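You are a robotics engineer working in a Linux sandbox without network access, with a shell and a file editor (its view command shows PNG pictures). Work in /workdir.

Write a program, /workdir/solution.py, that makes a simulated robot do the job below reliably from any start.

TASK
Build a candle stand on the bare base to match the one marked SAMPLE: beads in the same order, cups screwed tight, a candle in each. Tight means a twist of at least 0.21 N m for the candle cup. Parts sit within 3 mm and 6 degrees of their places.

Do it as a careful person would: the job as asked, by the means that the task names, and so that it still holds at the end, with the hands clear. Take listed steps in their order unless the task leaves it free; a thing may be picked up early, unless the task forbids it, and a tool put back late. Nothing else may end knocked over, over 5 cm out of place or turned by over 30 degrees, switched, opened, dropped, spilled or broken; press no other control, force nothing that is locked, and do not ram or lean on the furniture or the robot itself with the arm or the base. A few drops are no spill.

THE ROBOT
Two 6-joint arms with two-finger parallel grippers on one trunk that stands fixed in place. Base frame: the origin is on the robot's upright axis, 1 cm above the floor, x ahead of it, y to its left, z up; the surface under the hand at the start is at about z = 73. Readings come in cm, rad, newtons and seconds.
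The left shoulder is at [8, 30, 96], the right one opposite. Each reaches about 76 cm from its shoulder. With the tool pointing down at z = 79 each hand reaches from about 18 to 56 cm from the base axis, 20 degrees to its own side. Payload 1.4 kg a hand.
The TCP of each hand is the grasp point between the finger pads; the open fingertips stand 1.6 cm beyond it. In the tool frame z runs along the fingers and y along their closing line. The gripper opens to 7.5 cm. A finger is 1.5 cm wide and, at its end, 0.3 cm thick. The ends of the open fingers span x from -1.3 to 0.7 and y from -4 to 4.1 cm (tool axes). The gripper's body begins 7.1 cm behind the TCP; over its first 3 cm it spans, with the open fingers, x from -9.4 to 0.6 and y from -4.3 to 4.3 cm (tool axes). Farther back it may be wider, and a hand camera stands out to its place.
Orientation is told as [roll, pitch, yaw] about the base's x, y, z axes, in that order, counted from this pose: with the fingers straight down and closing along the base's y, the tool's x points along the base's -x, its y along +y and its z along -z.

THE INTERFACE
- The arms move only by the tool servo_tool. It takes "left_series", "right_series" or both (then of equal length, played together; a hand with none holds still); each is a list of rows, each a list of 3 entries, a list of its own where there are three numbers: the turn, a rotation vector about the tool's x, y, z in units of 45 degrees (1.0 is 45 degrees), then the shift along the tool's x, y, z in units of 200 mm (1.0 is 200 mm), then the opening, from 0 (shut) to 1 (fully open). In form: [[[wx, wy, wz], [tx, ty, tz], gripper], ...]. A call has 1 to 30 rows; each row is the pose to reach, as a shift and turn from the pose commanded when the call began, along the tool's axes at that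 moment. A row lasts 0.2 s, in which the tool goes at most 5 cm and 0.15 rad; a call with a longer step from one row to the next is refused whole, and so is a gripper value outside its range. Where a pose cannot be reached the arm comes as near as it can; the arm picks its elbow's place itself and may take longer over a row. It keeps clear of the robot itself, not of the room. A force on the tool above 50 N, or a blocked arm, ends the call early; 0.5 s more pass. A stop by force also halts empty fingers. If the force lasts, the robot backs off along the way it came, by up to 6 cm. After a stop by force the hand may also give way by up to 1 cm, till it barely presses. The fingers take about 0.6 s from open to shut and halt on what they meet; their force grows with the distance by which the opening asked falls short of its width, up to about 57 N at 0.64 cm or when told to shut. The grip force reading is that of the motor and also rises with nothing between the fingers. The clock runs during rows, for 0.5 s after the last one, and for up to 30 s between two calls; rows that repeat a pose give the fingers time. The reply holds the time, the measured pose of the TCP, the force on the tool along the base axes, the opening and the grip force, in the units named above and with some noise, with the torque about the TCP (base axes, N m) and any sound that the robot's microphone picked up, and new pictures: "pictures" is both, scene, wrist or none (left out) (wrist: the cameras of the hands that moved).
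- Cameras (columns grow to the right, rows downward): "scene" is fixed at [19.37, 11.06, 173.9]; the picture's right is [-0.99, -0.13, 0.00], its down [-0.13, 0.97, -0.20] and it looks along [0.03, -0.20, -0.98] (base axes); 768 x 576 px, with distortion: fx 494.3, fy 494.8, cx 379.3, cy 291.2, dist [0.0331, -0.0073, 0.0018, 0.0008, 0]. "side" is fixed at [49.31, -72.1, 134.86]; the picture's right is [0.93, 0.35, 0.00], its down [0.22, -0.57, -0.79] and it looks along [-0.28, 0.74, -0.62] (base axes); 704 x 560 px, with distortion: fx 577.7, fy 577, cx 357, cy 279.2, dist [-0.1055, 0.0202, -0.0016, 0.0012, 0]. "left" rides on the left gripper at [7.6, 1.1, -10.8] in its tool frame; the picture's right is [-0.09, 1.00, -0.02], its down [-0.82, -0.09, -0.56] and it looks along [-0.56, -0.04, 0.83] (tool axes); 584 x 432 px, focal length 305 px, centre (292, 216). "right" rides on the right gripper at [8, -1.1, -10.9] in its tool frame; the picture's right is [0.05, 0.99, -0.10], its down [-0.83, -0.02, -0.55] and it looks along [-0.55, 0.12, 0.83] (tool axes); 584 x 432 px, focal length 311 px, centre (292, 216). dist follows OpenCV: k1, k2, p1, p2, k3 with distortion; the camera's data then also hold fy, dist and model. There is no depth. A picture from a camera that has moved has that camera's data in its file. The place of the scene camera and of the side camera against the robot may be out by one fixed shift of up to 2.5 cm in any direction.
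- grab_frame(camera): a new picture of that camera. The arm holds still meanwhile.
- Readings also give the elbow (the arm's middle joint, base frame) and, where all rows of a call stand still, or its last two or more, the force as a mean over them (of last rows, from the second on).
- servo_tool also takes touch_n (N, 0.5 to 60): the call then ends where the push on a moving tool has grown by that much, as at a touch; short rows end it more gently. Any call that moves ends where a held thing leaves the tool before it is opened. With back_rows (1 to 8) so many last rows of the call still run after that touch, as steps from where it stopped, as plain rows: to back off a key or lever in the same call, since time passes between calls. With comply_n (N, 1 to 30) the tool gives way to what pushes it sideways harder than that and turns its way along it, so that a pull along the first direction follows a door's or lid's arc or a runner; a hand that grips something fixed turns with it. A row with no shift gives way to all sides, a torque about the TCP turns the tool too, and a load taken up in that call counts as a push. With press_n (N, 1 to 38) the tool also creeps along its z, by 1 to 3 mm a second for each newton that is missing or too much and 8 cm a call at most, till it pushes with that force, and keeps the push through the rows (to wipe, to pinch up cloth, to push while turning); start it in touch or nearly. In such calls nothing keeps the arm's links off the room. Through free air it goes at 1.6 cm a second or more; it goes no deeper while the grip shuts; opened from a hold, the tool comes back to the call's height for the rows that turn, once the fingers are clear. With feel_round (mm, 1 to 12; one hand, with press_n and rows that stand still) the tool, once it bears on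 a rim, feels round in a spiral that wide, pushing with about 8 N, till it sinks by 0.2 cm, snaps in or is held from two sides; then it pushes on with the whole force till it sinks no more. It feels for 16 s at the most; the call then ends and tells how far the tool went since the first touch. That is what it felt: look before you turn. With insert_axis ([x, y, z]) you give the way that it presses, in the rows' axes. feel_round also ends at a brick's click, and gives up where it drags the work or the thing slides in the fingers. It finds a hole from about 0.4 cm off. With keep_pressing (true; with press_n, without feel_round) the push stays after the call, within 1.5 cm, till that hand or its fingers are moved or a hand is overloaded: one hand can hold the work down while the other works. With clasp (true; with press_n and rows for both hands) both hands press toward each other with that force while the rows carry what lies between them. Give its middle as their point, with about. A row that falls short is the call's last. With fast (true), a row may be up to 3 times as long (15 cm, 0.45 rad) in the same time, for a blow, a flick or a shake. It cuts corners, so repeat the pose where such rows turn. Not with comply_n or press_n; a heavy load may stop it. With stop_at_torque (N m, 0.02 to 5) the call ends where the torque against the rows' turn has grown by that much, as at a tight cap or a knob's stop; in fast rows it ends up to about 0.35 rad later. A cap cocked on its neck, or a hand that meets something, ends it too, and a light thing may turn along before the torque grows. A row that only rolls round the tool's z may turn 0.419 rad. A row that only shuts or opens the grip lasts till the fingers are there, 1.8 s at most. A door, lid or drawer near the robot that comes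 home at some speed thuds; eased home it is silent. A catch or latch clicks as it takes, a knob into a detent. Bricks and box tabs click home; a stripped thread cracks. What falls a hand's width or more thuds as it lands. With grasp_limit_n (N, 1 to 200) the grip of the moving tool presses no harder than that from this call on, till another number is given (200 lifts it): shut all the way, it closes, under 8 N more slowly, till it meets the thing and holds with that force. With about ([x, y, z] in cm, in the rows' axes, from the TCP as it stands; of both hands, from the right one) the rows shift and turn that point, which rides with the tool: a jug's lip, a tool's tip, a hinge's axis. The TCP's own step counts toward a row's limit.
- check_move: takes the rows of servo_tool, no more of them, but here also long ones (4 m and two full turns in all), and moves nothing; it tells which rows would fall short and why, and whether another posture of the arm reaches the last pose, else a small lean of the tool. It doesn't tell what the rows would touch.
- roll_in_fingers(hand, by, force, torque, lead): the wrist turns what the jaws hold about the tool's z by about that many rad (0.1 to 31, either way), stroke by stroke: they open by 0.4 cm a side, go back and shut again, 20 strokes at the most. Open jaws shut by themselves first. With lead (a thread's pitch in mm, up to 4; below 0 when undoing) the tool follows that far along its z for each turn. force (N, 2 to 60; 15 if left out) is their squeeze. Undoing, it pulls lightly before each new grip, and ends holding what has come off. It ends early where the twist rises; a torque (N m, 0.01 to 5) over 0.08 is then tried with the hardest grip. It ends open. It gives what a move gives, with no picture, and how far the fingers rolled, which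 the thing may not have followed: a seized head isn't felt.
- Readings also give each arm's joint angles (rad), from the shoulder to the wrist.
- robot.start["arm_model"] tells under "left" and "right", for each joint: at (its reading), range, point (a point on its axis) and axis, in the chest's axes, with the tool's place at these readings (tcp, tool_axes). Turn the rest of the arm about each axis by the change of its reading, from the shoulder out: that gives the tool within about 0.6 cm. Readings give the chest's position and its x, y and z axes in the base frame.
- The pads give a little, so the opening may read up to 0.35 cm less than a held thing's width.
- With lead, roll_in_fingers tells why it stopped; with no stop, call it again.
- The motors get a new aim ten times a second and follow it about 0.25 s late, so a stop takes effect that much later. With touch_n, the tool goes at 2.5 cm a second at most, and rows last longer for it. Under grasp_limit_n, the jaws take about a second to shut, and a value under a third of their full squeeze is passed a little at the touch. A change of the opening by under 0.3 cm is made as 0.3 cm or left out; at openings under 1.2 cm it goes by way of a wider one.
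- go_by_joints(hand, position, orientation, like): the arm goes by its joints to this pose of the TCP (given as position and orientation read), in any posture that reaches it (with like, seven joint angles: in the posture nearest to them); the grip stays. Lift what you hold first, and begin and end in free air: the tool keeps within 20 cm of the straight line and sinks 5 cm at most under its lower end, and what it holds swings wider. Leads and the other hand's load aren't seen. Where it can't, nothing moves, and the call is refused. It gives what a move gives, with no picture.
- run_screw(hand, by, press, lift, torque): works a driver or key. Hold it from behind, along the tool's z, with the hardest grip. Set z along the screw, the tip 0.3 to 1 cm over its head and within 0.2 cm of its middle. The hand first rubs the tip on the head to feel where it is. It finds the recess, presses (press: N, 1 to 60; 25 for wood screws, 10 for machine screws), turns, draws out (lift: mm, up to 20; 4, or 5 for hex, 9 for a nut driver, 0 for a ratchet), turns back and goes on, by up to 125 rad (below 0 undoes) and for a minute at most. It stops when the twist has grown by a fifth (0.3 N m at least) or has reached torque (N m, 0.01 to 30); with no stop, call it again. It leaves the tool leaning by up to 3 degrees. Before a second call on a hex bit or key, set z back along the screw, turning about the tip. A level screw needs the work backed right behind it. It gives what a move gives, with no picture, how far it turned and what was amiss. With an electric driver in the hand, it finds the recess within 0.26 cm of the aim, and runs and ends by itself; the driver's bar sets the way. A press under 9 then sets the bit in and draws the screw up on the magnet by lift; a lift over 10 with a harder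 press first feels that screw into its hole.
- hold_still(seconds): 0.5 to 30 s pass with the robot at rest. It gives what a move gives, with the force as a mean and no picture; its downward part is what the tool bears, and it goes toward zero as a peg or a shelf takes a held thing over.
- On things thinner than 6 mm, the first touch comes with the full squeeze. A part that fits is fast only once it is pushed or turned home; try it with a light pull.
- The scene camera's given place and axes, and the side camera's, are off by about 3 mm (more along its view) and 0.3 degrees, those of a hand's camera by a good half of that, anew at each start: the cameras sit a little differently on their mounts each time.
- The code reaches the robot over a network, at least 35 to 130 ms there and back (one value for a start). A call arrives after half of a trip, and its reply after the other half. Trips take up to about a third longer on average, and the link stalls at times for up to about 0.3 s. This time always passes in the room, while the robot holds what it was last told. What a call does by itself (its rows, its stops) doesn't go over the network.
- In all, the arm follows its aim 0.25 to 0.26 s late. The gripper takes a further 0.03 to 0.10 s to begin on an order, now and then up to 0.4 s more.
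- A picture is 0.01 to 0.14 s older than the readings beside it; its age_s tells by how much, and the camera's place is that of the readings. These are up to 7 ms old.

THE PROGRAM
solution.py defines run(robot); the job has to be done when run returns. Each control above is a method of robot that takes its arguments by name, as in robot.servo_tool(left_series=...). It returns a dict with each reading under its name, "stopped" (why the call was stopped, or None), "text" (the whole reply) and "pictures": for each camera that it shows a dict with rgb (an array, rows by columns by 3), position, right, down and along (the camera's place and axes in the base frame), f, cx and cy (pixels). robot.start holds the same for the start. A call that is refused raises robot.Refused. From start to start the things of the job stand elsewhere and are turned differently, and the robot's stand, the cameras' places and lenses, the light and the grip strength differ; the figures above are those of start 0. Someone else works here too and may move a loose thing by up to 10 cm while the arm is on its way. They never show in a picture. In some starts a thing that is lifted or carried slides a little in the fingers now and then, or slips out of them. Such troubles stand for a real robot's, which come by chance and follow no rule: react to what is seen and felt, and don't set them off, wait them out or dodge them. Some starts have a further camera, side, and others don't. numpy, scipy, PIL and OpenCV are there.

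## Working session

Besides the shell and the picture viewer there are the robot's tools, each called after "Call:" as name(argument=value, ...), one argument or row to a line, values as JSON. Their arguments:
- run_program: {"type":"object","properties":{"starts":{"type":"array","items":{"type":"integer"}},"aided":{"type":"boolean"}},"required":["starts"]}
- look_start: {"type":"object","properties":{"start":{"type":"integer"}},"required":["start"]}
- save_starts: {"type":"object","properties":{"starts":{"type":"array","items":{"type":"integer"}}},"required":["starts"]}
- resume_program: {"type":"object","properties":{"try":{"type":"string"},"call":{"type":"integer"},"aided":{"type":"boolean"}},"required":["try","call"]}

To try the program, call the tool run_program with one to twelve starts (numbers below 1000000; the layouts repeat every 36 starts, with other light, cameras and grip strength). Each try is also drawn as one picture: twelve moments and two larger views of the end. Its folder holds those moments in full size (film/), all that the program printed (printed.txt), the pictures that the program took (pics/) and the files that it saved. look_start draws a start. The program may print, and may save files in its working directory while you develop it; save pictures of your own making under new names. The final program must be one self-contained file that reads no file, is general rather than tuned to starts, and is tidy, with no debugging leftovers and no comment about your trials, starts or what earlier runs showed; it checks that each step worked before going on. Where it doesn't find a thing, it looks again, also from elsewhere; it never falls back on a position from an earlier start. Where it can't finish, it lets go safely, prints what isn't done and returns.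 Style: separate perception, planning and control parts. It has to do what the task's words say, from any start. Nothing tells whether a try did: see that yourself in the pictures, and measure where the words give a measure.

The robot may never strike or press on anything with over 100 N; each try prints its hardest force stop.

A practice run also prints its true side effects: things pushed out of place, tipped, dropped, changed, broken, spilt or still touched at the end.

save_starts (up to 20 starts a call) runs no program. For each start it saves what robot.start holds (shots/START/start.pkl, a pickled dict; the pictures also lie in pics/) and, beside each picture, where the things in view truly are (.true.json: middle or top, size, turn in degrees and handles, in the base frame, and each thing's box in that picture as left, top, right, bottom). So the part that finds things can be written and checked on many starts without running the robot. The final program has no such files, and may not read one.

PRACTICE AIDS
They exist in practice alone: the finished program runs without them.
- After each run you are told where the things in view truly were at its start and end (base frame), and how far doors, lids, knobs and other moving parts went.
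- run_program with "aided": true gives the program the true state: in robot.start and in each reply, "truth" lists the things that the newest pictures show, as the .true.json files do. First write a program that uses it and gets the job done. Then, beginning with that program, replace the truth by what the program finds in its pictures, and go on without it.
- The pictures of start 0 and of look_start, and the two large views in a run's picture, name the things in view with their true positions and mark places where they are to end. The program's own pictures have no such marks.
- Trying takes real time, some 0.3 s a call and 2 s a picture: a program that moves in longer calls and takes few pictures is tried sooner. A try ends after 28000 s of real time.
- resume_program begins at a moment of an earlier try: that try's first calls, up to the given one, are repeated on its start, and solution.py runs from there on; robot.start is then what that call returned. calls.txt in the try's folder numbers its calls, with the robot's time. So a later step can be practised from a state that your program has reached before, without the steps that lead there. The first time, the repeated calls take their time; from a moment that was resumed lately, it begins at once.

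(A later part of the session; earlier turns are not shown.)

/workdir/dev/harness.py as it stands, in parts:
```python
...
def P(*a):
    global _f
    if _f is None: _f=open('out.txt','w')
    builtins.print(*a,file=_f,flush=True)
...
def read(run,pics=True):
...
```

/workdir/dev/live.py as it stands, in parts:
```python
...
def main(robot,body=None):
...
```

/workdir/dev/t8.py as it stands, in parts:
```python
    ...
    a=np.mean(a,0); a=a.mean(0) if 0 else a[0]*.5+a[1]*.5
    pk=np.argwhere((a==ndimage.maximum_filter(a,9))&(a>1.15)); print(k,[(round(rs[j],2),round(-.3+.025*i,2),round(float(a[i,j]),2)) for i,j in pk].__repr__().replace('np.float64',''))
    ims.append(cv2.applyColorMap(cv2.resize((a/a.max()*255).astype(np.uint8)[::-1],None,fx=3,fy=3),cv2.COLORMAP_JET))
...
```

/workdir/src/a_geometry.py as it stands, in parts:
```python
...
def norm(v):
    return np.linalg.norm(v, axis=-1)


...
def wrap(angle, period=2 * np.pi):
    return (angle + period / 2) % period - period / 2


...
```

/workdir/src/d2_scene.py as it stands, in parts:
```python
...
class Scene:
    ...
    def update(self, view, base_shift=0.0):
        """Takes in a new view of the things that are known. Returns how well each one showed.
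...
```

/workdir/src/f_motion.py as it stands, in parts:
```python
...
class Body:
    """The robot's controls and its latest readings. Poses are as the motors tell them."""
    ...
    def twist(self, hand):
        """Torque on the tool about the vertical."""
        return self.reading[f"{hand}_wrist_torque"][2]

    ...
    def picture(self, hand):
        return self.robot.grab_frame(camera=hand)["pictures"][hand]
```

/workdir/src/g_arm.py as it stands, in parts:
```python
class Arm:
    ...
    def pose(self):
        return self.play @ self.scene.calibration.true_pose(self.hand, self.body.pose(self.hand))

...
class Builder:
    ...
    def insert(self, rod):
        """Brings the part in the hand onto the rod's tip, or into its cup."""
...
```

Call:
run_program(
  starts=[0,41,44,48],
  aided=true,
)

```text
start 0: the program ran to its end; ended at 717 s after 450 calls; force stops 0; side effects: none; picture: runs/014_start0/film.png
truly, at the start (base frame, cm): bare stand base middle [33.8, -7.1, 78.6], turned -99.0 degrees; crystal bead middle [47.8, 12.1, 74.1], turned -46.0 degrees; pearl bead middle [23.2, 0.3, 74.1], turned -117.0 degrees; wax candle middle [18.6, -22.3, 76.4], turned -17.0 degrees; metal bead middle [35.8, 9.3, 74.1], turned 10.0 degrees; pearl bead middle [25.8, 12.9, 74.1], turned -120.0 degrees; crystal bead middle [22.9, -34.9, 74.1], turned -149.0 degrees; metal bead middle [53.8, -0.8, 74.1], turned 74.0 degrees; wax candle middle [24.7, -16.2, 76.4], turned -149.0 degrees; crystal bead middle [31.3, 11.8, 74.1], turned -114.0 degrees; pearl bead middle [35.1, 27.7, 74.1], turned -128.0 degrees; wax candle middle [48.6, -19.7, 76.4], turned -65.0 degrees; candle cup middle [37.0, -34.3, 74.4], turned 68.0 degrees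; candle cup middle [56.3, 5.2, 74.4], turned 112.0 degrees; candle cup middle [39.5, 16.5, 74.4], turned -111.0 degrees; earring box middle [45.7, 44.2, 73.9], turned -86.0 degrees
truly, at the end (base frame, cm): bare stand base middle [33.7, -7.2, 78.6], turned -97.0 degrees; crystal bead middle [47.8, 12.1, 74.1], turned -46.0 degrees; pearl bead middle [34.9, 1.3, 78.0], turned -131.0 degrees; wax candle middle [18.6, -22.3, 76.4], turned -17.0 degrees; metal bead middle [35.8, 9.3, 74.1], turned 10.0 degrees; pearl bead middle [32.5, -15.7, 78.0], turned -172.0 degrees; crystal bead middle [34.9, 1.3, 75.9], turned -157.0 degrees; metal bead middle [53.8, -0.8, 74.1], turned 74.0 degrees; wax candle middle [34.9, 1.4, 83.7], turned -140.0 degrees; crystal bead middle [32.6, -15.7, 75.9], turned -100.0 degrees; pearl bead middle [35.1, 27.7, 74.1], turned -128.0 degrees; wax candle middle [32.6, -15.7, 83.7], turned -50.0 degrees; candle cup middle [34.9, 1.4, 80.4], turned 131.0 degrees; candle cup middle [56.3, 5.2, 74.4], turned 112.0 degrees; candle cup middle [32.6, -15.7, 80.4], turned -159.0 degrees; earring box middle [45.7, 44.2, 73.9], turned -86.0 degrees

start 41: the program ran to its end; ended at 511 s after 307 calls; force stops 0; side effects: cs base on the floor; cs bead00 on the floor; cs bead10 on the floor; cs bead21 on the floor; cs cup2 on the floor; cs cup2 was dropped, not set down; picture: runs/014_start41/film.png
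truly, at the start (base frame, cm): bare stand base middle [61.9, 1.3, 78.6], turned -75.0 degrees; crystal bead middle [59.6, 20.6, 74.4], turned -150.0 degrees; pearl bead middle [35.0, -8.3, 74.4], turned -19.0 degrees; wax candle middle [39.9, -14.5, 76.5], turned 5.0 degrees; metal bead middle [35.2, 25.2, 74.4], turned 180.0 degrees; pearl bead middle [55.9, 36.8, 74.4], turned -34.0 degrees; crystal bead middle [50.1, -19.2, 74.4], turned 153.0 degrees; metal bead middle [39.6, -29.8, 74.4], turned -78.0 degrees; wax candle middle [67.7, -12.2, 76.5], turned -97.0 degrees; crystal bead middle [47.5, -13.7, 74.4], turned -11.0 degrees; pearl bead middle [33.0, 18.8, 74.4], turned 152.0 degrees; wax candle middle [42.9, -0.3, 76.5], turned 33.0 degrees; candle cup middle [34.1, 6.6, 74.6], turned -102.0 degrees; candle cup middle [47.1, 20.4, 74.6], turned -102.0 degrees; candle cup middle [43.9, 14.7, 74.6], turned -1.0 degrees; earring box middle [43.3, 50.4, 74.2], turned -46.0 degrees
truly, at the end (base frame, cm): bare stand base middle [-11.2, 30.1, 1.9], turned 9.0 degrees; pearl bead middle [35.0, -8.3, 74.4], turned -19.0 degrees; wax candle middle [39.9, -14.5, 76.5], turned 5.0 degrees; pearl bead middle [55.9, 36.8, 74.4], turned -34.0 degrees; crystal bead middle [50.1, -19.2, 74.4], turned 153.0 degrees; metal bead middle [39.6, -29.8, 74.4], turned -78.0 degrees; wax candle middle [67.7, -12.2, 76.5], turned -97.0 degrees; crystal bead middle [47.5, -13.7, 74.4], turned -11.0 degrees; wax candle middle [42.9, -0.3, 76.5], turned 33.0 degrees; candle cup middle [38.3, -1.3, 74.6], turned -102.0 degrees; candle cup middle [46.1, 18.3, 74.6], turned -92.0 degrees; candle cup middle [-19.5, 30.5, 1.4], turned 165.0 degrees; earring box middle [43.3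, 50.4, 74.2], turned -46.0 degrees; pink mailer right inner wall middle [43.9, 62.7, 73.5], turned to 0.0 degrees (shut 90.0, open 0.0); pink mailer right wall top middle [43.7, 66.5, 73.5], turned to 0.0 degrees (shut 90.0, open 0.0); pink mailer right front ear middle [34.2, 71.3, 73.5], turned to -0.0 degrees (shut 90.0, open 0.0)
truly, parts that move: pink mailer right inner wall turns from 90 (shut) to 0 (open) degrees: 0 at the start, 0 to 0 on the way, 0 at the end; pink mailer right wall top turns from 90 (shut) to 0 (open) degrees: 0 at the start, 0 to 0 on the way, 0 at the end; pink mailer right front ear turns from 90 (shut) to 0 (open) degrees: -0 at the start, -0 to -0 on the way, -0 at the end

start 44: the program ran to its end; ended at 406 s after 235 calls; force stops 0; side effects: cs candle1 is still touched; picture: runs/014_start44/film.png
truly, at the start (base frame, cm): bare stand base middle [46.8, 3.4, 78.3], turned 86.0 degrees; crystal bead middle [63.1, 33.6, 74.0], turned 157.0 degrees; pearl bead middle [29.4, -3.3, 74.0], turned -88.0 degrees; wax candle middle [40.2, -25.3, 76.2], turned 107.0 degrees; metal bead middle [30.9, 38.7, 74.0], turned 22.0 degrees; pearl bead middle [37.2, -4.3, 74.0], turned 14.0 degrees; crystal bead middle [57.1, -2.5, 74.0], turned 53.0 degrees; metal bead middle [56.3, 22.0, 74.0], turned -152.0 degrees; wax candle middle [56.0, 3.4, 76.2], turned 135.0 degrees; crystal bead middle [31.6, 28.1, 74.0], turned -102.0 degrees; pearl bead middle [32.0, 16.2, 74.0], turned -96.0 degrees; wax candle middle [52.7, -26.4, 76.2], turned -166.0 degrees; candle cup middle [60.5, -11.0, 74.3], turned 16.0 degrees; candle cup middle [34.7, 4.5, 74.3], turned 109.0 degrees; candle cup middle [52.9, 28.5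, 74.3], turned -101.0 degrees
truly, at the end (base frame, cm): bare stand base middle [36.4, 29.7, 78.3], turned -11.0 degrees; crystal bead middle [65.8, 30.1, 74.0], turned -115.0 degrees; pearl bead middle [29.4, -3.3, 74.0], turned -88.0 degrees; wax candle middle [40.2, -25.3, 76.2], turned 107.0 degrees; metal bead middle [48.2, 47.8, 74.0], turned 109.0 degrees; pearl bead middle [37.2, -4.3, 74.0], turned 14.0 degrees; crystal bead middle [57.1, -2.5, 74.0], turned 53.0 degrees; metal bead middle [45.7, 5.1, 74.0], turned -89.0 degrees; wax candle middle [44.3, 28.2, 87.3], turned 161.0 degrees; crystal bead middle [44.5, 28.2, 75.7], turned 158.0 degrees; pearl bead middle [44.5, 28.2, 77.7], turned -157.0 degrees; wax candle middle [52.7, -26.4, 76.2], turned -166.0 degrees; candle cup middle [60.5, -11.0, 74.3], turned 16.0 degrees; candle cup middle [44.5, 28.2, 80.0], turned 62.0 degrees; candle cup middle [27.2, 12.8, 74.3], turned -48.0 degrees; earring box middle [45.6, 51.7, 73.8], turned -18.0 degrees

start 48: the program ran to its end; ended at 704 s after 499 calls; force stops 0; side effects: cs candle0 on the floor; picture: runs/014_start48/film.png
truly, at the start (base frame, cm): bare stand base middle [60.9, 4.2, 79.1], turned -28.0 degrees; crystal bead middle [66.6, -10.3, 74.7], turned -38.0 degrees; pearl bead middle [47.0, -17.5, 74.7], turned 92.0 degrees; wax candle middle [42.6, -16.3, 76.9], turned -91.0 degrees; metal bead middle [33.9, 6.5, 74.7], turned -118.0 degrees; pearl bead middle [44.4, 18.8, 74.7], turned 144.0 degrees; crystal bead middle [65.9, 23.3, 74.7], turned 111.0 degrees; metal bead middle [53.6, 41.8, 74.7], turned -73.0 degrees; wax candle middle [42.5, 1.7, 76.9], turned 177.0 degrees; crystal bead middle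 [34.8, -5.6, 74.7], turned -140.0 degrees; pearl bead middle [57.2, 22.2, 74.7], turned -20.0 degrees; wax candle middle [66.0, -17.7, 76.9], turned -74.0 degrees; candle cup middle [43.3, 11.6, 74.9], turned -134.0 degrees; candle cup middle [41.4, -10.0, 74.9], turned 28.0 degrees; candle cup middle [40.4, -26.0, 74.9], turned -166.0 degrees
truly, at the end (base frame, cm): bare stand base middle [45.5, 36.1, 79.1], turned -114.0 degrees; crystal bead middle [66.6, -10.3, 74.7], turned -38.0 degrees; pearl bead middle [47.0, -17.5, 74.7], turned 92.0 degrees; wax candle middle [27.5, 28.2, 1.1], turned 29.0 degrees; metal bead middle [33.9, 6.5, 74.7], turned -118.0 degrees; pearl bead middle [48.9, 43.9, 78.5], turned 137.0 degrees; crystal bead middle [42.0, 28.4, 76.4], turned 95.0 degrees; metal bead middle [53.7, 41.8, 74.7], turned -72.0 degrees; wax candle middle [48.9, 43.9, 84.2], turned -138.0 degrees; crystal bead middle [48.9, 43.9, 76.4], turned -129.0 degrees; pearl bead middle [42.2, 28.4, 78.5], turned 39.0 degrees; wax candle middle [66.0, -17.7, 76.9], turned -74.0 degrees; candle cup middle [48.9, 43.9, 81.0], turned -102.0 degrees; candle cup middle [43.0, 34.4, 77.0], turned 120.0 degrees; candle cup middle [40.4, -26.0, 74.9], turned -166.0 degrees; earring box middle [54.6, 52.7, 74.4], turned -96.0 degrees
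```

```bash
cd /workdir && for d in runs/014_*; do echo == $d; grep -e peck -e END -e Error -e SETBACK -e total $d/out.txt | cut -c1-120 | tail -22; done
```

```text
== runs/014_start0
  peck crystal [-0.04 -0.02  0.81] [ 0.   -0.05  0.84]
SETBACK the pearl is not where it was
  peck pearl [ 0.01 -0.04  0.76] [ 0.01 -0.1   0.73]
  peck cup [-0.01 -0.02  0.38] [0.01 0.   0.35]
  total 1059.111695217808
  peck candle [-0.   -0.04  0.75] [ 0.02 -0.05  0.73]
  peck crystal [-0.06  0.04  0.92] [-0.07  0.01  0.92]
  peck pearl [ 0.03 -0.05  0.83] [ 0.04 -0.06  0.82]
  peck cup [-0.05  0.02  0.52] [-0.01 -0.    0.52]
  total 1280.0
  peck candle [-0.02  0.03  0.96] [-0.03 -0.03  0.92]
END calls 450 t 716 real 962
== runs/014_start41
  peck crystal [0.07 0.09 0.91] [0.04 0.11 0.9 ]
  peck pearl [0.07 0.01 0.84] [0.03 0.03 0.81]
SETBACK the cup is not where it was
  peck cup [0.19 0.05 0.42] [ 0.2  -0.03  0.42]
SETBACK the base is not where it was
SETBACK the base and the sample weren't both found
END calls 307 t 511 real 545
== runs/014_start44
  peck crystal [-0.11 -0.06  0.91] [-0.12 -0.05  0.91]
  peck pearl [0.02 0.05 0.84] [-0.01  0.06  0.84]
  peck cup [-0.09 -0.06  0.57] [-0.06 -0.05  0.57]
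  total 1896.2209131624177
SETBACK the base is not where it was
END calls 235 t 406 real 533
== runs/014_start48
  peck crystal [-0.03 -0.04  0.87] [-0.03 -0.01  0.86]
  peck pearl [0.06 0.04 0.93] [0.03 0.03 0.92]
  peck cup [ 0.   -0.05  0.57] [-0.03 -0.07  0.54]
  total 697.3414712628118
  peck candle [-0.    0.04  0.79] [-0.02  0.01  0.78]
  peck crystal [-0.02 -0.02  0.91] [-0.    0.04  0.94]
  peck pearl [0.   0.01 0.89] [0.02 0.04 0.89]
  peck cup [-0.01 -0.01  0.39] [-0.   -0.03  0.38]
  total 1900.0
  peck candle [0.09 0.02 0.98] [0.11 0.01 1.01]
END calls 499 t 704 real 1098
```

```bash
cd /workdir && grep -e 'cup #' -e ' screw' runs/014_start0/out.txt | sed 's/  */ /g; s/cup #//' | cut -c1-120 | awk 'NR<=27 || (NR>27 && NR<70 && NR%3==0) || NR>=76'; grep -e BASE -e FETCH -e 'cup #' -e ' screw' runs/014_start41/out.txt | sed 's/  */ /g; s/cup #//; s/np.float64//g' | cut -c1-140
```

```text
 screw -0.022913832493181425 100 -100 0.4508112311640389
 159 press -0 [-0.03 0.01 0.42] [-1.0, -0.7, 3.9] [0.03, -0.1, 0.01] T 80.7 122.0 0 [33.8, -7.1] -99.0
 160 full -99 [0.02 0.07 0.42] [3.5, 3.6, 4.7] [-0.08, -0.17, 0.06] T 80.7 24.0 0 [33.8, -7.1] -99.0
 166 back 101 [ 0.07 -0.14 -0.36] [0.7, 0.5, 0.2] [-0.04, 0.0, 0.0] T 80.7 24.0 0 [33.8, -7.1] -99.0
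 167 press 100 [ 0.11 -0.11 -0.41] [2.4, 2.8, 3.8] [0.06, 0.09, -0.01] T 80.7 24.0 0 [33.8, -7.1] -99.0
 168 full -99 [-0.02 0.04 -0.48] [-5.0, -4.1, 2.8] [0.1, -0.5, 0.1] T 80.6 -175.0 0 [33.8, -7.1] -99.0
 174 back 100 [ 0.07 -0.05 -0.41] [2.3, 2.5, -0.1] [-0.21, 0.02, -0.04] T 80.6 -175.0 0 [33.8, -7.1] -99.0
 175 press 101 [ 0.11 -0.07 -0.46] [3.6, 4.7, 3.9] [-0.23, 0.32, -0.01] T 80.6 -175.0 0 [33.8, -7.1] -99.0
 176 full -100 [-0.04 0.11 -0.49] [2.5, 2.0, 4.7] [-0.02, -0.15, 0.08] T 80.6 -13.0 0 [33.8, -7.1] -99.0
 182 back 101 [ 0.12 -0.07 -0.38] [1.2, 1.3, -0.5] [0.06, 0.13, 0.01] T 80.6 -13.0 0 [33.7, -7.1] -99.0
 183 press 101 [ 0.1 -0. -0.46] [-2.3, -1.9, 4.7] [-0.24, 0.38, 0.06] T 80.6 -13.0 0 [33.7, -7.1] -99.0
 184 full -100 [ 0.1 0.03 -0.47] [4.4, 4.0, 4.1] [-0.29, 0.2, 0.11] T 80.5 147.0 0 [33.7, -7.1] -99.0
 190 back 100 [ 0.08 -0.08 -0.49] [1.4, 0.0, 0.3] [0.06, -0.21, -0.04] T 80.5 146.0 0 [33.7, -7.1] -99.0
 191 press 100 [ 0.1 -0.06 -0.53] [3.8, 3.8, 3.2] [-0.35, 0.45, -0.09] T 80.5 146.0 0 [33.7, -7.1] -99.0
 192 full -99 [ 0.05 0.03 -0.58] [2.6, 0.9, 3.4] [0.25, -0.52, 0.1] T 80.5 -52.0 0 [33.7, -7.1] -99.0
 198 back 101 [ 0.1 -0.08 -0.54] [1.3, 1.1, 0.2] [-0.18, -0.06, -0.01] T 80.5 -52.0 0 [33.7, -7.1] -99.0
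 199 press 100 [ 0.1 -0.04 -0.66] [1.6, 2.5, 8.4] [0.06, 0.29, 0.08] T 80.5 -52.0 0 [33.7, -7.1] -99.0
 200 stop -62 [-0.29 -0.09 -0.57] [-6.9, -5.6, 0.5] [0.03, -0.19, -0.24] T 80.4 147.0 0 [33.6, -7.1] -98.0
 201 more -62 [-0.3 -0.04 -0.72] [-7.8, -5.0, 7.8] [-0.51, -0.18, -0.2] T 80.4 147.0 0 [33.6, -7.1] -98.0
 202 more -63 [-0.28 -0.04 -0.71] [-1.0, -1.8, 7.6] [0.32, -0.25, 0.4] T 80.4 147.0 0 [33.6, -7.1] -98.0
 203 more -67 [-0.27 -0.03 -0.72] [-3.0, -2.0, 8.1] [-0.26, -0.09, 0.42] T 80.4 142.0 0 [33.6, -7.1] -98.0
 204 more -72 [-0.24 0. -0.7 ] [6.4, 5.5, 7.4] [-0.43, 0.35, 0.67] T 80.4 138.0 0 [33.5, -7.1] -98.0
 205 more -76 [-0.28 0.07 -0.7 ] [2.3, 1.5, 8.3] [-0.09, 0.01, 0.77] T 80.4 134.0 0 [33.5, -7.1] -98.0
 206 more -81 [-0.26 0.09 -0.7 ] [2.1, 1.2, 7.9] [0.06, -0.19, 0.67] T 80.4 130.0 0 [33.5, -7.1] -98.0
 screw -15.111436555111348 100 -100 0.2838811894460065
 324 step -34 [ 0.02 -0.03 0.26] [4.4, 1.7, 7.2] [0.01, 0.04, 0.08] T 80.7 -140.0 0 [33.7, -7.2] -97.0
 325 step -55 [ 0.04 -0.04 0.24] [4.0, 1.7, 6.5] [-0.05, -0.04, 0.07] T 80.7 -160.0 0 [33.7, -7.2] -97.0
 333 back 101 [ 0.18 -0.21 -0.01] [1.3, 0.1, 0.2] [-0.25, 0.31, -0.08] T 80.7 159.0 0 [33.7, -7.2] -97.0
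 336 step 42 [ 0. -0.31 -0.1 ] [-1.9, -2.1, 5.0] [0.01, 0.37, 0.06] T 80.7 101.0 0 [33.7, -7.2] -97.0
 339 step -19 [-0.14 -0.14 -0.1 ] [0.2, -0.4, 4.7] [0.33, -0.23, 0.09] T 80.6 41.0 0 [33.7, -7.2] -97.0
 342 step -80 [-0.06 0.13 -0.14] [-0.6, 0.2, 6.3] [-0.1, -0.11, 0.08] T 80.6 -19.0 0 [33.7, -7.2] -97.0
 350 step 81 [ 0.15 -0.15 -0.19] [-6.0, -4.8, 5.7] [0.42, -0.34, 0.12] T 80.6 -59.0 0 [33.7, -7.2] -97.0
 353 step 22 [ 0.06 -0.25 -0.2 ] [-2.8, -1.4, 3.7] [0.06, 0.27, 0.08] T 80.6 -118.0 0 [33.7, -7.2] -97.0
 356 step -40 [ 0.03 -0.14 -0.18] [4.4, 2.1, 5.7] [-0.16, 0.06, 0.11] T 80.6 -178.0 0 [33.7, -7.2] -97.0
 359 step -100 [ 0.12 0. -0.24] [2.7, 0.5, 6.9] [-0.34, 0.15, 0.04] T 80.6 122.0 0 [33.7, -7.2] -97.0
 367 step 62 [ 0.1 -0.24 -0.23] [-2.9, -2.6, 5.8] [0.19, 0.06, 0.06] T 80.6 83.0 0 [33.7, -7.2] -97.0
 370 step 1 [ 0.04 -0.2 -0.23] [0.0, -1.7, 4.2] [0.06, 0.16, 0.05] T 80.5 23.0 0 [33.7, -7.2] -97.0
 373 step -60 [ 0.04 -0.09 -0.24] [2.4, 1.3, 5.8] [-0.18, 0.07, 0.06] T 80.5 -37.0 0 [33.7, -7.2] -97.0
 381 back 101 [ 0.13 -0.09 -0.25] [2.3, 1.1, -0.8] [-0.05, 0.07, -0.06] T 80.5 -76.0 0 [33.7, -7.2] -97.0
 384 step 42 [ 0.09 -0.18 -0.29] [-0.4, -0.4, 5.9] [0.19, 0.48, 0.11] T 80.5 -135.0 0 [33.7, -7.2] -97.0
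 387 step -19 [ 0.08 -0.11 -0.29] [3.4, 1.2, 3.9] [-0.11, -0.06, 0.1] T 80.5 165.0 0 [33.7, -7.2] -97.0
 399 step 62 [ 0.16 -0.36 -0.44] [0.0, 1.5, 16.7] [-0.02, 0.54, 0.06] T 80.4 46.0 0 [33.7, -7.2] -97.0
 400 step 42 [ 0.07 -0.35 -0.46] [-5.2, -2.4, 14.9] [0.2, -0.23, 0.11] T 80.4 26.0 0 [33.7, -7.2] -97.0
 401 step 22 [ 0.01 -0.32 -0.45] [-0.8, -0.3, 15.0] [0.11, 0.22, 0.1] T 80.4 6.0 0 [33.7, -7.2] -97.0
 402 step 1 [-0.01 -0.26 -0.45] [1.0, 1.2, 14.3] [-0.15, 0.13, 0.09] T 80.4 -14.0 0 [33.7, -7.2] -97.0
 403 step -19 [-0.05 -0.18 -0.47] [0.9, 1.7, 12.9] [-0.34, 0.02, 0.09] T 80.4 -34.0 0 [33.7, -7.2] -97.0
 404 step -39 [-0.05 -0.1 -0.5 ] [0.4, -0.5, 13.9] [0.03, -0.36, 0.11] T 80.4 -54.0 0 [33.7, -7.2] -97.0
 405 step -60 [-0. -0.03 -0.48] [2.5, 1.0, 16.0] [-0.46, 0.11, 0.08] T 80.4 -74.0 0 [33.7, -7.2] -97.0
 406 step -78 [-0.03 0.13 -0.51] [5.9, -0.9, 15.7] [-0.36, 0.67, 0.42] T 80.4 -92.0 0 [33.7, -7.2] -97.0
 407 step -96 [ 0.09 0.11 -0.54] [0.6, -2.5, 16.4] [-0.09, 0.14, 0.69] T 80.4 -110.0 0 [33.7, -7.2] -97.0
 413 back 101 [ 0.05 -0.18 -0.3 ] [-0.9, -0.6, 0.0] [-0.06, 0.0, -0.04] T 80.4 -110.0 0 [33.7, -7.2] -97.0
 414 step 86 [ 0.09 -0.32 -0.5 ] [-2.1, 0.9, 15.7] [-0.06, 0.17, 0.8] T 80.4 -120.0 0 [33.7, -7.2] -97.0
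 415 step 68 [ 0.03 -0.29 -0.67] [-6.8, -0.1, 12.7] [-0.08, -0.21, 1.09] T 80.4 -125.0 0 [33.7, -7.2] -97.0
 416 step 51 [-0.01 -0.28 -0.67] [-3.1, -0.1, 13.7] [0.18, 0.32, 1.38] T 80.4 -142.0 0 [33.7, -7.2] -97.0
 417 step 31 [-0.1 -0.36 -0.69] [-1.8, -2.0, 14.2] [0.41, 0.28, 1.47] T 80.4 -155.0 0 [33.7, -7.2] -97.0
 418 step 8 [-0.06 -0.2 -0.75] [-2.2, -2.9, 13.4] [0.1, 0.13, 1.23] T 80.4 -156.0 0 [33.7, -7.2] -97.0
 419 step -9 [-0.43 -0.32 -0.8 ] [-2.4, -2.5, 13.4] [0.23, 0.06, 1.47] T 80.4 -157.0 0 [33.7, -7.2] -97.0
 420 step -31 [-0.64 -0.12 -0.83] [4.0, 1.4, 10.7] [-0.14, 0.11, 1.5] T 80.4 -157.0 0 [33.7, -7.2] -97.0
 421 step -55 [-0.74 0.21 -0.88] [1.3, -1.1, 13.6] [0.15, -0.28, 0.87] T 80.4 -158.0 0 [33.7, -7.2] -97.0
 422 step -72 [-0.35 0.24 -0.91] [-3.8, -2.5, 12.4] [0.04, -0.52, 1.39] T 80.4 -158.0 0 [33.7, -7.2] -97.0
 423 step -94 [-0.26 0.46 -0.96] [2.4, -0.9, 12.1] [-0.02, 0.04, 1.28] T 80.4 -159.0 0 [33.7, -7.2] -97.0
BASE left Spot(xy=array([62.32, 1.91]), yaw=(1.8418256187248603)) Spot(xy=array([42.8, 32.6]), yaw=(2.714490244722025)) lean 42
FETCH crystal left [59.93 21.21] [42.8 7.4 73.51] lean 12
 screw -30.125576756393887 100 -100 0.3415597499495391
 213 press -30 [-0.21 0.05 0.31] [-0.5, 0.1, 7.4] [0.01, -0.04, -0.03] T 80.6 48.0 0 [42.5, 32.2] -24.0
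 214 full -99 [0.04 0.19 0.3 ] [0.7, -1.2, 10.0] [-0.3, -0.16, 0.04] T 80.5 -21.0 0 [42.6, 32.3] -25.0
 220 back 100 [-0.15 -0.15 0.04] [1.3, -0.9, -0.5] [0.03, -0.21, -0.02] T 80.5 -21.0 0 [42.5, 32.3] -25.0
 221 press 100 [-0.13 -0.11 -0.02] [0.2, 0.2, 7.3] [0.08, -0.02, 0.02] T 80.5 -21.0 0 [42.5, 32.3] -25.0
 222 full -100 [-0.08 -0.01 -0.11] [-2.1, -2.1, 8.1] [0.04, 0.2, 0.1] T 80.5 140.0 0 [42.5, 32.5] -25.0
 228 back 100 [-0.08 -0.05 -0.04] [1.4, -0.3, -0.2] [0.05, -0.02, -0.01] T 80.5 140.0 0 [42.4, 32.5] -25.0
 229 press 100 [-0.07 -0.08 -0.07] [-2.4, 0.4, 6.0] [0.01, 0.08, 0.0] T 80.5 140.0 0 [42.4, 32.5] -25.0
 230 full -100 [-0.01 0.05 -0.11] [3.8, -0.2, 6.9] [-0.18, 0.39, 0.08] T 80.4 -60.0 0 [42.4, 32.7] -26.0
 236 back 100 [-0.07 -0.09 -0.01] [1.8, -0.3, 0.8] [0.02, -0.02, -0.02] T 80.4 -59.0 0 [42.3, 32.7] -26.0
 237 press 100 [-0.06 -0.08 -0.06] [0.3, 0.2, 8.0] [0.09, 0.0, 0.0] T 80.4 -59.0 0 [42.3, 32.7] -26.0
 238 full -100 [-0.02 0.03 -0.12] [-3.8, -0.5, 6.9] [-0.17, -0.33, 0.1] T 80.4 102.0 0 [42.1, 32.9] -27.0
 244 back 100 [-0.04 -0.06 -0.15] [1.0, -0.4, -0.1] [0.03, 0.04, -0.04] T 80.4 102.0 0 [42.1, 32.9] -27.0
 245 press 100 [-0.02 -0.06 -0.19] [1.6, -0.2, 6.2] [0.07, 0.26, -0.02] T 80.4 102.0 0 [42.1, 32.9] -27.0
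 246 full -100 [ 0.01 -0.02 -0.24] [2.3, -1.1, 7.3] [0.01, 0.24, 0.08] T 80.3 -98.0 0 [42.1, 32.9] -27.0
 252 back 100 [-0.13 -0.11 -0.19] [0.9, -0.3, 0.1] [-0.04, 0.03, 0.0] T 80.3 -97.0 0 [42.0, 32.9] -27.0
 253 press 100 [-0.09 -0.08 -0.33] [-3.0, -1.3, 19.8] [0.21, 0.4, 0.1] T 80.3 -97.0 0 [42.0, 32.9] -27.0
 254 full -99 [-0.06 0.34 -0.33] [0.3, 0.1, 17.2] [-0.34, 0.3, 0.14] T 80.3 66.0 0 [26.5, 36.3] -174.0
```

View /workdir/runs/014_start41/film.png

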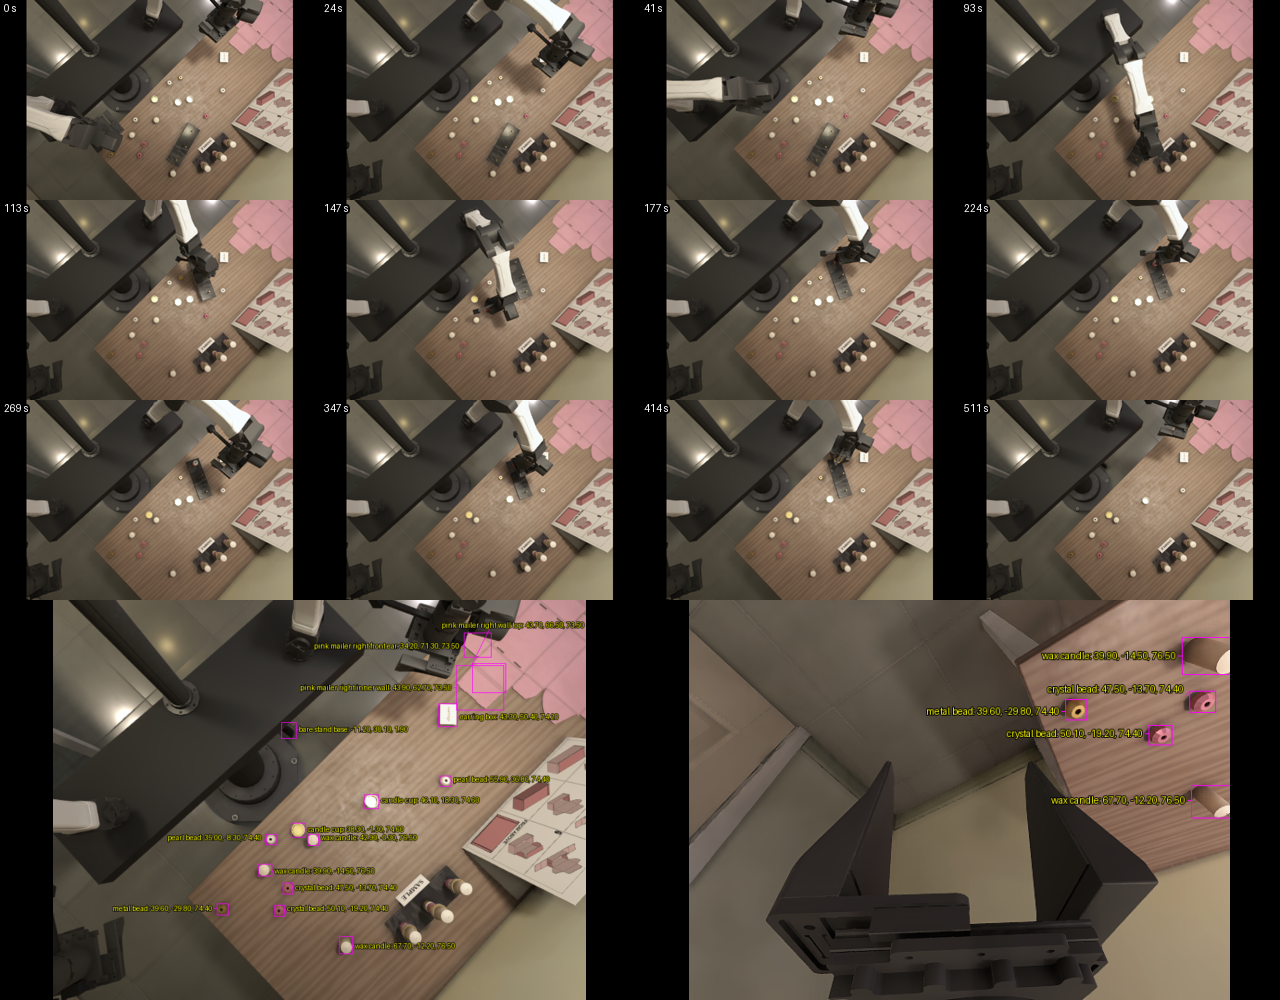

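```bash
cd /workdir && f(){ grep -e 'cup #' -e ' screw' $1/out.txt | sed 's/  */ /g; s/cup #//; s/\[[^]]*\]//' ; }; f runs/014_start44 | grep -v -e back -e press; f runs/014_start48 | grep -v -e back -e press | awk 'NR<=16'; f runs/014_start48 | awk 'NR>30' | awk '{print $1,$3,"Fz",$6,"Mz",$9,$11,$12,$13,$16}' | sed -n '30,60p' | paste - - ; grep -e BASE -e FETCH runs/014_start44/out.txt runs/014_start48/out.txt | sed 's/np.float64//g'| cut -c10-170
```

```text
 screw -0.10032541708357143 100 -100 0.19817789865993518
 130 full -100  [5.3, -2.6, 7.1] [0.05, 0.7, 0.12] T 80.3 40.0 0 [43.6, 14.6] 95.0
 138 full -100  [4.9, -3.5, 2.7] [-0.04, 0.0, 0.07] T 80.2 -157.0 0 [43.6, 15.3] 94.0
 146 full -100  [3.2, -2.0, 4.8] [0.15, 0.52, 0.12] T 80.2 3.0 0 [43.6, 15.7] 93.0
 154 full -100  [1.2, -0.6, 4.0] [-0.12, -0.02, 0.09] T 80.1 166.0 0 [43.5, 16.3] 93.0
 162 full -100  [3.2, -1.7, 4.4] [-0.11, 0.08, 0.09] T 80.1 -33.0 0 [43.4, 16.7] 93.0
 170 full -99  [2.0, -2.2, 10.8] [0.01, 0.52, 0.24] T 80.0 129.0 0 [38.3, 19.3] 53.0
 178 full -99  [1.6, -0.8, 9.9] [-0.02, 0.18, 0.16] T 80.0 -63.0 0 [50.3, 31.3] -138.0
 186 full -100  [-3.3, -0.2, 11.9] [0.0, 0.3, 0.33] T 80.0 97.0 0 [36.7, 24.0] 22.0
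 194 full -99  [-4.3, 0.3, 11.4] [-0.16, 0.3, 0.17] T 80.0 -100.0 0 [52.9, 28.1] -174.0
 202 full -100  [4.4, -0.2, 10.9] [-0.21, 0.43, 0.33] T 80.0 63.0 0 [37.3, 29.8] -10.0
 screw -29.995851450413408 -30 -100 0.25331128120865287
 124 full -100  [5.1, 0.5, 7.2] [-0.34, 0.34, 0.11] T 81.1 174.0 0 [43.4, 36.0] -100.0
 132 full -100  [6.5, 1.0, 2.9] [-0.18, 0.27, 0.1] T 81.1 105.0 0 [43.4, 36.0] -100.0
 140 full -100  [3.5, 1.3, 5.8] [-0.08, 0.38, 0.09] T 81.1 35.0 0 [43.4, 36.1] -100.0
 148 full -100  [5.7, 0.6, 5.4] [-0.24, 0.09, 0.1] T 81.1 -33.0 0 [43.4, 36.1] -100.0
 156 full -100  [-3.5, -1.7, 5.1] [-0.06, -0.23, 0.04] T 81.1 -101.0 0 [43.5, 36.2] -100.0
 164 full -100  [-2.3, -1.0, 5.1] [-0.06, -0.11, 0.1] T 81.0 -171.0 0 [43.5, 36.2] -101.0
 172 full -100  [3.6, 0.3, 5.3] [-0.26, 0.31, 0.05] T 81.0 120.0 0 [43.5, 36.2] -101.0
 180 full -100  [7.2, 1.2, 3.6] [-0.28, 0.26, 0.09] T 81.0 51.0 0 [43.5, 36.2] -101.0
 188 full -100  [0.3, -1.4, 3.7] [-0.1, -0.18, 0.09] T 81.0 -19.0 0 [43.6, 36.3] -101.0
 196 full -100  [-2.8, -1.2, 5.1] [0.03, 0.41, 0.14] T 81.0 -89.0 0 [43.6, 36.3] -101.0
 screw 0.05606745742459257 100 -100 0.40442434768424107
 301 step -19  [3.3, -0.8, 7.6] [0.0, -0.04, 0.09] T 81.6 -51.0 1 [43.6, 36.3] -101.0
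 302 step -40  [-1.7, -0.9, 6.7] [-0.08, 0.01, 0.07] T 81.6 -71.0 1 [43.6, 36.3] -101.0
 303 step -60  [-4.3, 1.2, 5.4] [-0.14, 0.02, -0.01] T 81.6 -92.0 1 [43.6, 36.3] -101.0
 304 step -80  [1.6, -0.8, 6.0] [-0.15, 0.02, 0.07] T 81.6 -111.0 1 [43.6, 36.3] -101.0
343 100 Fz -0.3] Mz 0.03] 77.0 131.0 51 -102.0	344 81 Fz 3.5] Mz 0.13] 77.0 131.0 51 -102.0
345 62 Fz 4.0] Mz 0.15] 77.0 131.0 51 -102.0	346 41 Fz 3.6] Mz 0.07] 77.0 131.0 51 -102.0
347 22 Fz 3.0] Mz 0.19] 77.0 131.0 51 -102.0	348 2 Fz 3.2] Mz 0.19] 77.0 131.0 51 -102.0
349 -19 Fz 4.3] Mz 0.08] 77.0 131.0 51 -102.0	350 -38 Fz 5.2] Mz 0.21] 77.0 131.0 51 -102.0
351 -59 Fz 6.1] Mz 0.14] 77.0 131.0 51 -102.0	352 -79 Fz 6.0] Mz 0.11] 77.0 131.0 51 -102.0
353 -99 Fz 4.8] Mz 0.18] 77.0 131.0 51 -102.0	359 100 Fz -0.6] Mz -0.01] 77.0 131.0 51 -103.0
360 81 Fz 12.0] Mz 0.15] 77.0 130.0 51 -103.0	361 62 Fz 10.4] Mz 0.15] 77.0 130.0 51 -103.0
362 42 Fz 11.0] Mz 0.11] 77.0 130.0 51 -103.0	363 22 Fz 10.2] Mz 0.19] 77.0 130.0 51 -103.0
364 2 Fz 10.9] Mz 0.2] 77.0 130.0 51 -103.0	365 -19 Fz 10.1] Mz 0.11] 77.0 130.0 51 -103.0
366 -39 Fz 10.8] Mz 0.13] 77.0 130.0 51 -103.0	367 -59 Fz 12.1] Mz 0.18] 77.0 130.0 51 -103.0
368 -79 Fz 12.0] Mz 0.15] 77.0 130.0 51 -103.0	369 -99 Fz 13.0] Mz 0.2] 77.0 130.0 51 -103.0
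375 100 Fz -0.8] Mz 0.01] 77.0 130.0 51 -103.0	376 82 Fz 11.4] Mz 0.19] 77.0 124.0 51 -110.0
377 62 Fz 10.2] Mz 0.17] 77.0 124.0 51 -110.0	378 42 Fz 10.0] Mz 0.18] 77.0 124.0 51 -110.0
379 22 Fz 12.3] Mz 0.24] 77.0 124.0 51 -110.0	380 2 Fz 13.1] Mz 0.2] 77.0 124.0 51 -110.0
381 -18 Fz 11.0] Mz 0.18] 77.0 124.0 51 -110.0	382 -38 Fz 11.7] Mz 0.21] 77.0 124.0 51 -110.0
383 -59 Fz 12.0] Mz 0.16] 77.0 124.0 51 -110.0	
start44/out.txt:BASE left Spot(xy=array([46.37,  3.77]), yaw=(1.512312648062025)) Spot(xy=array([42.8, 14.6]), yaw=(1.686845573261458)) lean 0
start44/out.txt:FETCH candle left [55.53  3.87] [42.8   3.8  73.41] lean 20
start48/out.txt:BASE left Spot(xy=array([60.08,  2.32]), yaw=(2.616526698393273)) Spot(xy=array([42.8, 33.8]), yaw=(1.3947962219972423)) lean 35
start48/out.txt:FETCH crystal left [65.62 21.42] [51.2  25.4  73.74] lean 28
start48/out.txt:FETCH candle right [ 41.05 -17.67] [33.2  -5.8  73.76] lean 0
```

```bash
cd /workdir && cat > dev/moves.py <<'E'
"""when did things move (aided runs)"""
import sys; sys.path.insert(0,'/workdir/dev')
from harness import *
def moves(run,a=0,b=9999):
    L=read(run); known=[]; last={}
    for n,(name,kw,rep) in enumerate(L):
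        last.update(rep)
        for t in rep.get('truth') or []:
            if 'mailer' in t['name']: continue
            c=np.array(t['centre']); same=[k for k in known if k[0]==t['name']]
            if any(np.linalg.norm(k[1]-c)<.45 and abs(k[2]-t.get('tilt',0))<6 for k in same): continue
            known.append((t['name'],c,t.get('tilt',0)))
            d=min(np.linalg.norm(c-last[h+'_position']) for h in('left','right'))
            if n and a<=n<=b and (d>4.5 or t.get('tilt',0)>5): print(n,t['name'],c,'tilt',t.get('tilt'),'yaw',t['yaw'],'hand %.0f'%d,end=' | ')
    print()
if __name__=='__main__': moves('runs/'+sys.argv[1],*map(int,sys.argv[2:]))
E
python3 dev/moves.py 014_start44 0 200; python3 dev/moves.py 014_start48 | cut -c1-1800
```

```text
1 earring box [43.8 49.6 73.8] tilt 0 yaw -44.0 hand 31 | 15 sample candle stand [74.7 -6.6 81.7] tilt 0 yaw -84.0 hand 40 | 136 bare stand base [43.3 14.6 78.3] tilt 0 yaw 96.0 hand 8 | 138 bare stand base [43.6 15.3 78.3] tilt 0 yaw 94.0 hand 8 | 138 crystal bead [43.  23.5 75.7] tilt 0 yaw -97.0 hand 5 | 154 bare stand base [43.5 16.3 78.3] tilt 0 yaw 93.0 hand 8 | 154 crystal bead [43.2 24.5 75.7] tilt 0 yaw -99.0 hand 5 | 162 crystal bead [42.9 24.9 75.7] tilt 0 yaw -98.0 hand 5 | 170 bare stand base [38.3 19.3 78.3] tilt 0 yaw 53.0 hand 8 | 170 crystal bead [43.2 25.8 75.7] tilt 0 yaw -139.0 hand 5 | 178 bare stand base [50.3 31.3 78.3] tilt 0 yaw -138.0 hand 8 | 178 metal bead [40.2 46.5 74. ] tilt 0 yaw 58.0 hand 22 | 178 crystal bead [44.1 25.9 75.7] tilt 0 yaw 30.0 hand 5 | 178 candle cup [54.1 27.3 74.3] tilt 0 yaw -98.0 hand 12 | 186 bare stand base [36.7 24.  78.3] tilt 0 yaw 22.0 hand 8 | 186 metal bead [45.7  5.1 74. ] tilt 0 yaw -89.0 hand 23 | 186 crystal bead [44.3 27.  75.7] tilt 0 yaw -169.0 hand 5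 | 186 candle cup [27.2 12.8 74.3] tilt 0 yaw -48.0 hand 23 | 194 bare stand base [52.9 28.1 78.3] tilt 0 yaw -174.0 hand 9 | 194 crystal bead [65.3 30.5 74. ] tilt 0 yaw -138.0 hand 22 | 194 metal bead [48.2 47.8 74. ] tilt 0 yaw 109.0 hand 22 | 194 crystal bead [44.7 27.3 75.7] tilt 0 yaw -6.0 hand 5 | 194 earring box [45.6 51.7 73.8] tilt 0 yaw -18.0 hand 26 | 
1 earring box [54.6 52.7 74.4] tilt 0 yaw -96.0 hand 39 | 49 sample candle stand [80.3 -5.2 82.6] tilt 0 yaw -102.0 hand 22 | 63 bare stand base [45.1 37.  82.9] tilt 6 yaw -99.0 hand 3 | 156 bare stand base [43.5 36.2 79.1] tilt 0 yaw -100.0 hand 9 | 164 crystal bead [45.  44.6 76.4] tilt 0 yaw -115.0 hand 5 | 307 candle cup [41.2 34.  77. ] tilt 51 yaw 132.0 hand 8 | 369 pearl bead [45.6 44.6 78.5] tilt 0 yaw 147.0 hand 17 | 369 wax candle [45.6 44.6 84.2] tilt 0 yaw -127.0 hand 17 | 369 crystal bead [45.5 44.7 76.4] tilt 0 yaw -118.0 hand 18 | 369 candle cup [45.6 44.6 81. ] tilt 0 yaw -91.0 hand 17 | 376 bare stand base [45.2 35.9 79.1] tilt 0 yaw -110.0 hand 9 | 376 pearl bead [48.1 43.8 78.5] tilt 0 yaw 141.0 hand 17 | 376 wax candle [48.1 43.9 84.2] tilt 0 yaw -133.0 hand 18 | 376 crystal bead [48.1 43.9 76.4] tilt 0 yaw -125.0 hand 18 | 376 candle cup [48.1 43.8 81. ] tilt 0 yaw -98.0 hand 17 | 376 candle cup [42.8 34.  77. ] tilt 51 yaw 124.0 hand 7 | 392 crystal bead [42.3 27.8 76.4] tilt 0 yaw 100.0 hand 5 | 400 bare stand base [45.7 36.  79.1] tilt 0 yaw -112.0 hand 9 | 400 pearl bead [48.9 43.8 78.5] tilt 0 yaw 138.0 hand 17 | 400 wax candle [48.8 43.9 84.2] tilt 0 yaw -136.0 hand 17 | 400 crystal bead [48.8 43.9 76.4] tilt 0 yaw -127.0 hand 18 | 400 candle cup [48.9 43.8 81. ] tilt 0 yaw -100.0 hand 17 | 442 crystal bead [42.1 28.4 76.4] tilt 1 yaw 96.0 hand 5 | 450 candle cup [43.1 34.4 77. ] tilt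 51 yaw 120.0 hand 8 | 496 wax candle [28.1 32.  51.4] tilt 109 yaw -126.0 hand 36 | 497 wax candle [27.5 28.2  1.1] tilt 90 yaw 29.0 hand 89 | 
```

```bash
cd /workdir && cat > solution.py <<'E'
import sys; sys.path.insert(0,'/workdir/dev')
import live
from live import *
def body(r):
    b=Body(r); h='left'
    def T():
        T=r.last['truth']; c=min([t for t in T if 'cup' in t['name']],key=lambda t:norm(b.pose(h).p-t['centre'])); s=[t for t in T if 'bare' in t['name']][0]
        return c['yaw'],s['yaw'],s['centre'][:2],s['tilt']
    def rel(deg,dz,n=1,**k):
        rep=r.servo_tool(**{h+'_series':[[[0,0,deg/45*(i+1)/n],[0,0,dz/20*(i+1)/n],0] for i in range(n)]},**k); b.reading.update(rep); return rep
    b.picture(h); rel(0,-1.5,2); y0=T()[1]
    for i in range(20):
        rel(10,0,2)
        if abs(T()[1]-y0)>=3: break
    P('seat after',i*10+10,T(),b.twist(h))
    for dz in (0,2,2,1.5):
        rel(0,dz,3); y0=T()[1]; out=[]
        for i in range(7):
            rel(3,0); out.append((b.twist(h),int(wrap(T()[0]-T()[1],360)),int(T()[1])))
            if abs(T()[1]-y0)>=4: break
        P(b.reading[h+'_force'],b.pose(h).p,T()[2:],out)
def run(robot): live.main(robot,body)
E
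```

```text
(no output)
```

Call:
resume_program(
  try="runs/014_start41",
  call=253,
  aided=true,
)

```text
start 41: the program ran to its end; ended at 432 s after 0 calls; force stops 0; side effects: cs cup2 is still touched; picture: runs/015_start41/film.png
truly, at the start (base frame, cm): bare stand base middle [61.9, 1.3, 78.6], turned -75.0 degrees; crystal bead middle [59.6, 20.6, 74.4], turned -150.0 degrees; pearl bead middle [35.0, -8.3, 74.4], turned -19.0 degrees; wax candle middle [39.9, -14.5, 76.5], turned 5.0 degrees; metal bead middle [35.2, 25.2, 74.4], turned 180.0 degrees; pearl bead middle [55.9, 36.8, 74.4], turned -34.0 degrees; crystal bead middle [50.1, -19.2, 74.4], turned 153.0 degrees; metal bead middle [39.6, -29.8, 74.4], turned -78.0 degrees; wax candle middle [67.7, -12.2, 76.5], turned -97.0 degrees; crystal bead middle [47.5, -13.7, 74.4], turned -11.0 degrees; pearl bead middle [33.0, 18.8, 74.4], turned 152.0 degrees; wax candle middle [42.9, -0.3, 76.5], turned 33.0 degrees; candle cup middle [34.1, 6.6, 74.6], turned -102.0 degrees; candle cup middle [47.1, 20.4, 74.6], turned -102.0 degrees; candle cup middle [43.9, 14.7, 74.6], turned -1.0 degrees; earring box middle [43.3, 50.4, 74.2], turned -46.0 degrees
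truly, at the end (base frame, cm): bare stand base middle [42.0, 32.9, 78.6], turned -27.0 degrees; crystal bead middle [34.7, 36.7, 76.0], turned 94.0 degrees; pearl bead middle [35.0, -8.3, 74.4], turned -19.0 degrees; wax candle middle [39.9, -14.5, 76.5], turned 5.0 degrees; metal bead middle [35.2, 25.2, 74.4], turned 180.0 degrees; pearl bead middle [55.9, 36.8, 74.4], turned -34.0 degrees; crystal bead middle [50.1, -19.2, 74.4], turned 153.0 degrees; metal bead middle [39.6, -29.8, 74.4], turned -78.0 degrees; wax candle middle [67.7, -12.2, 76.5], turned -97.0 degrees; crystal bead middle [47.5, -13.7, 74.4], turned -11.0 degrees; pearl bead middle [34.7, 36.6, 78.1], turned -132.0 degrees; wax candle middle [42.9, -0.3, 76.5], turned 33.0 degrees; candle cup middle [38.3, -1.3, 74.6], turned -102.0 degrees; candle cup middle [47.1, 20.4, 74.6], turned -102.0 degrees; candle cup middle [34.7, 36.6, 80.3], turned -97.0 degrees; earring box middle [43.3, 50.4, 74.2], turned -46.0 degrees
```

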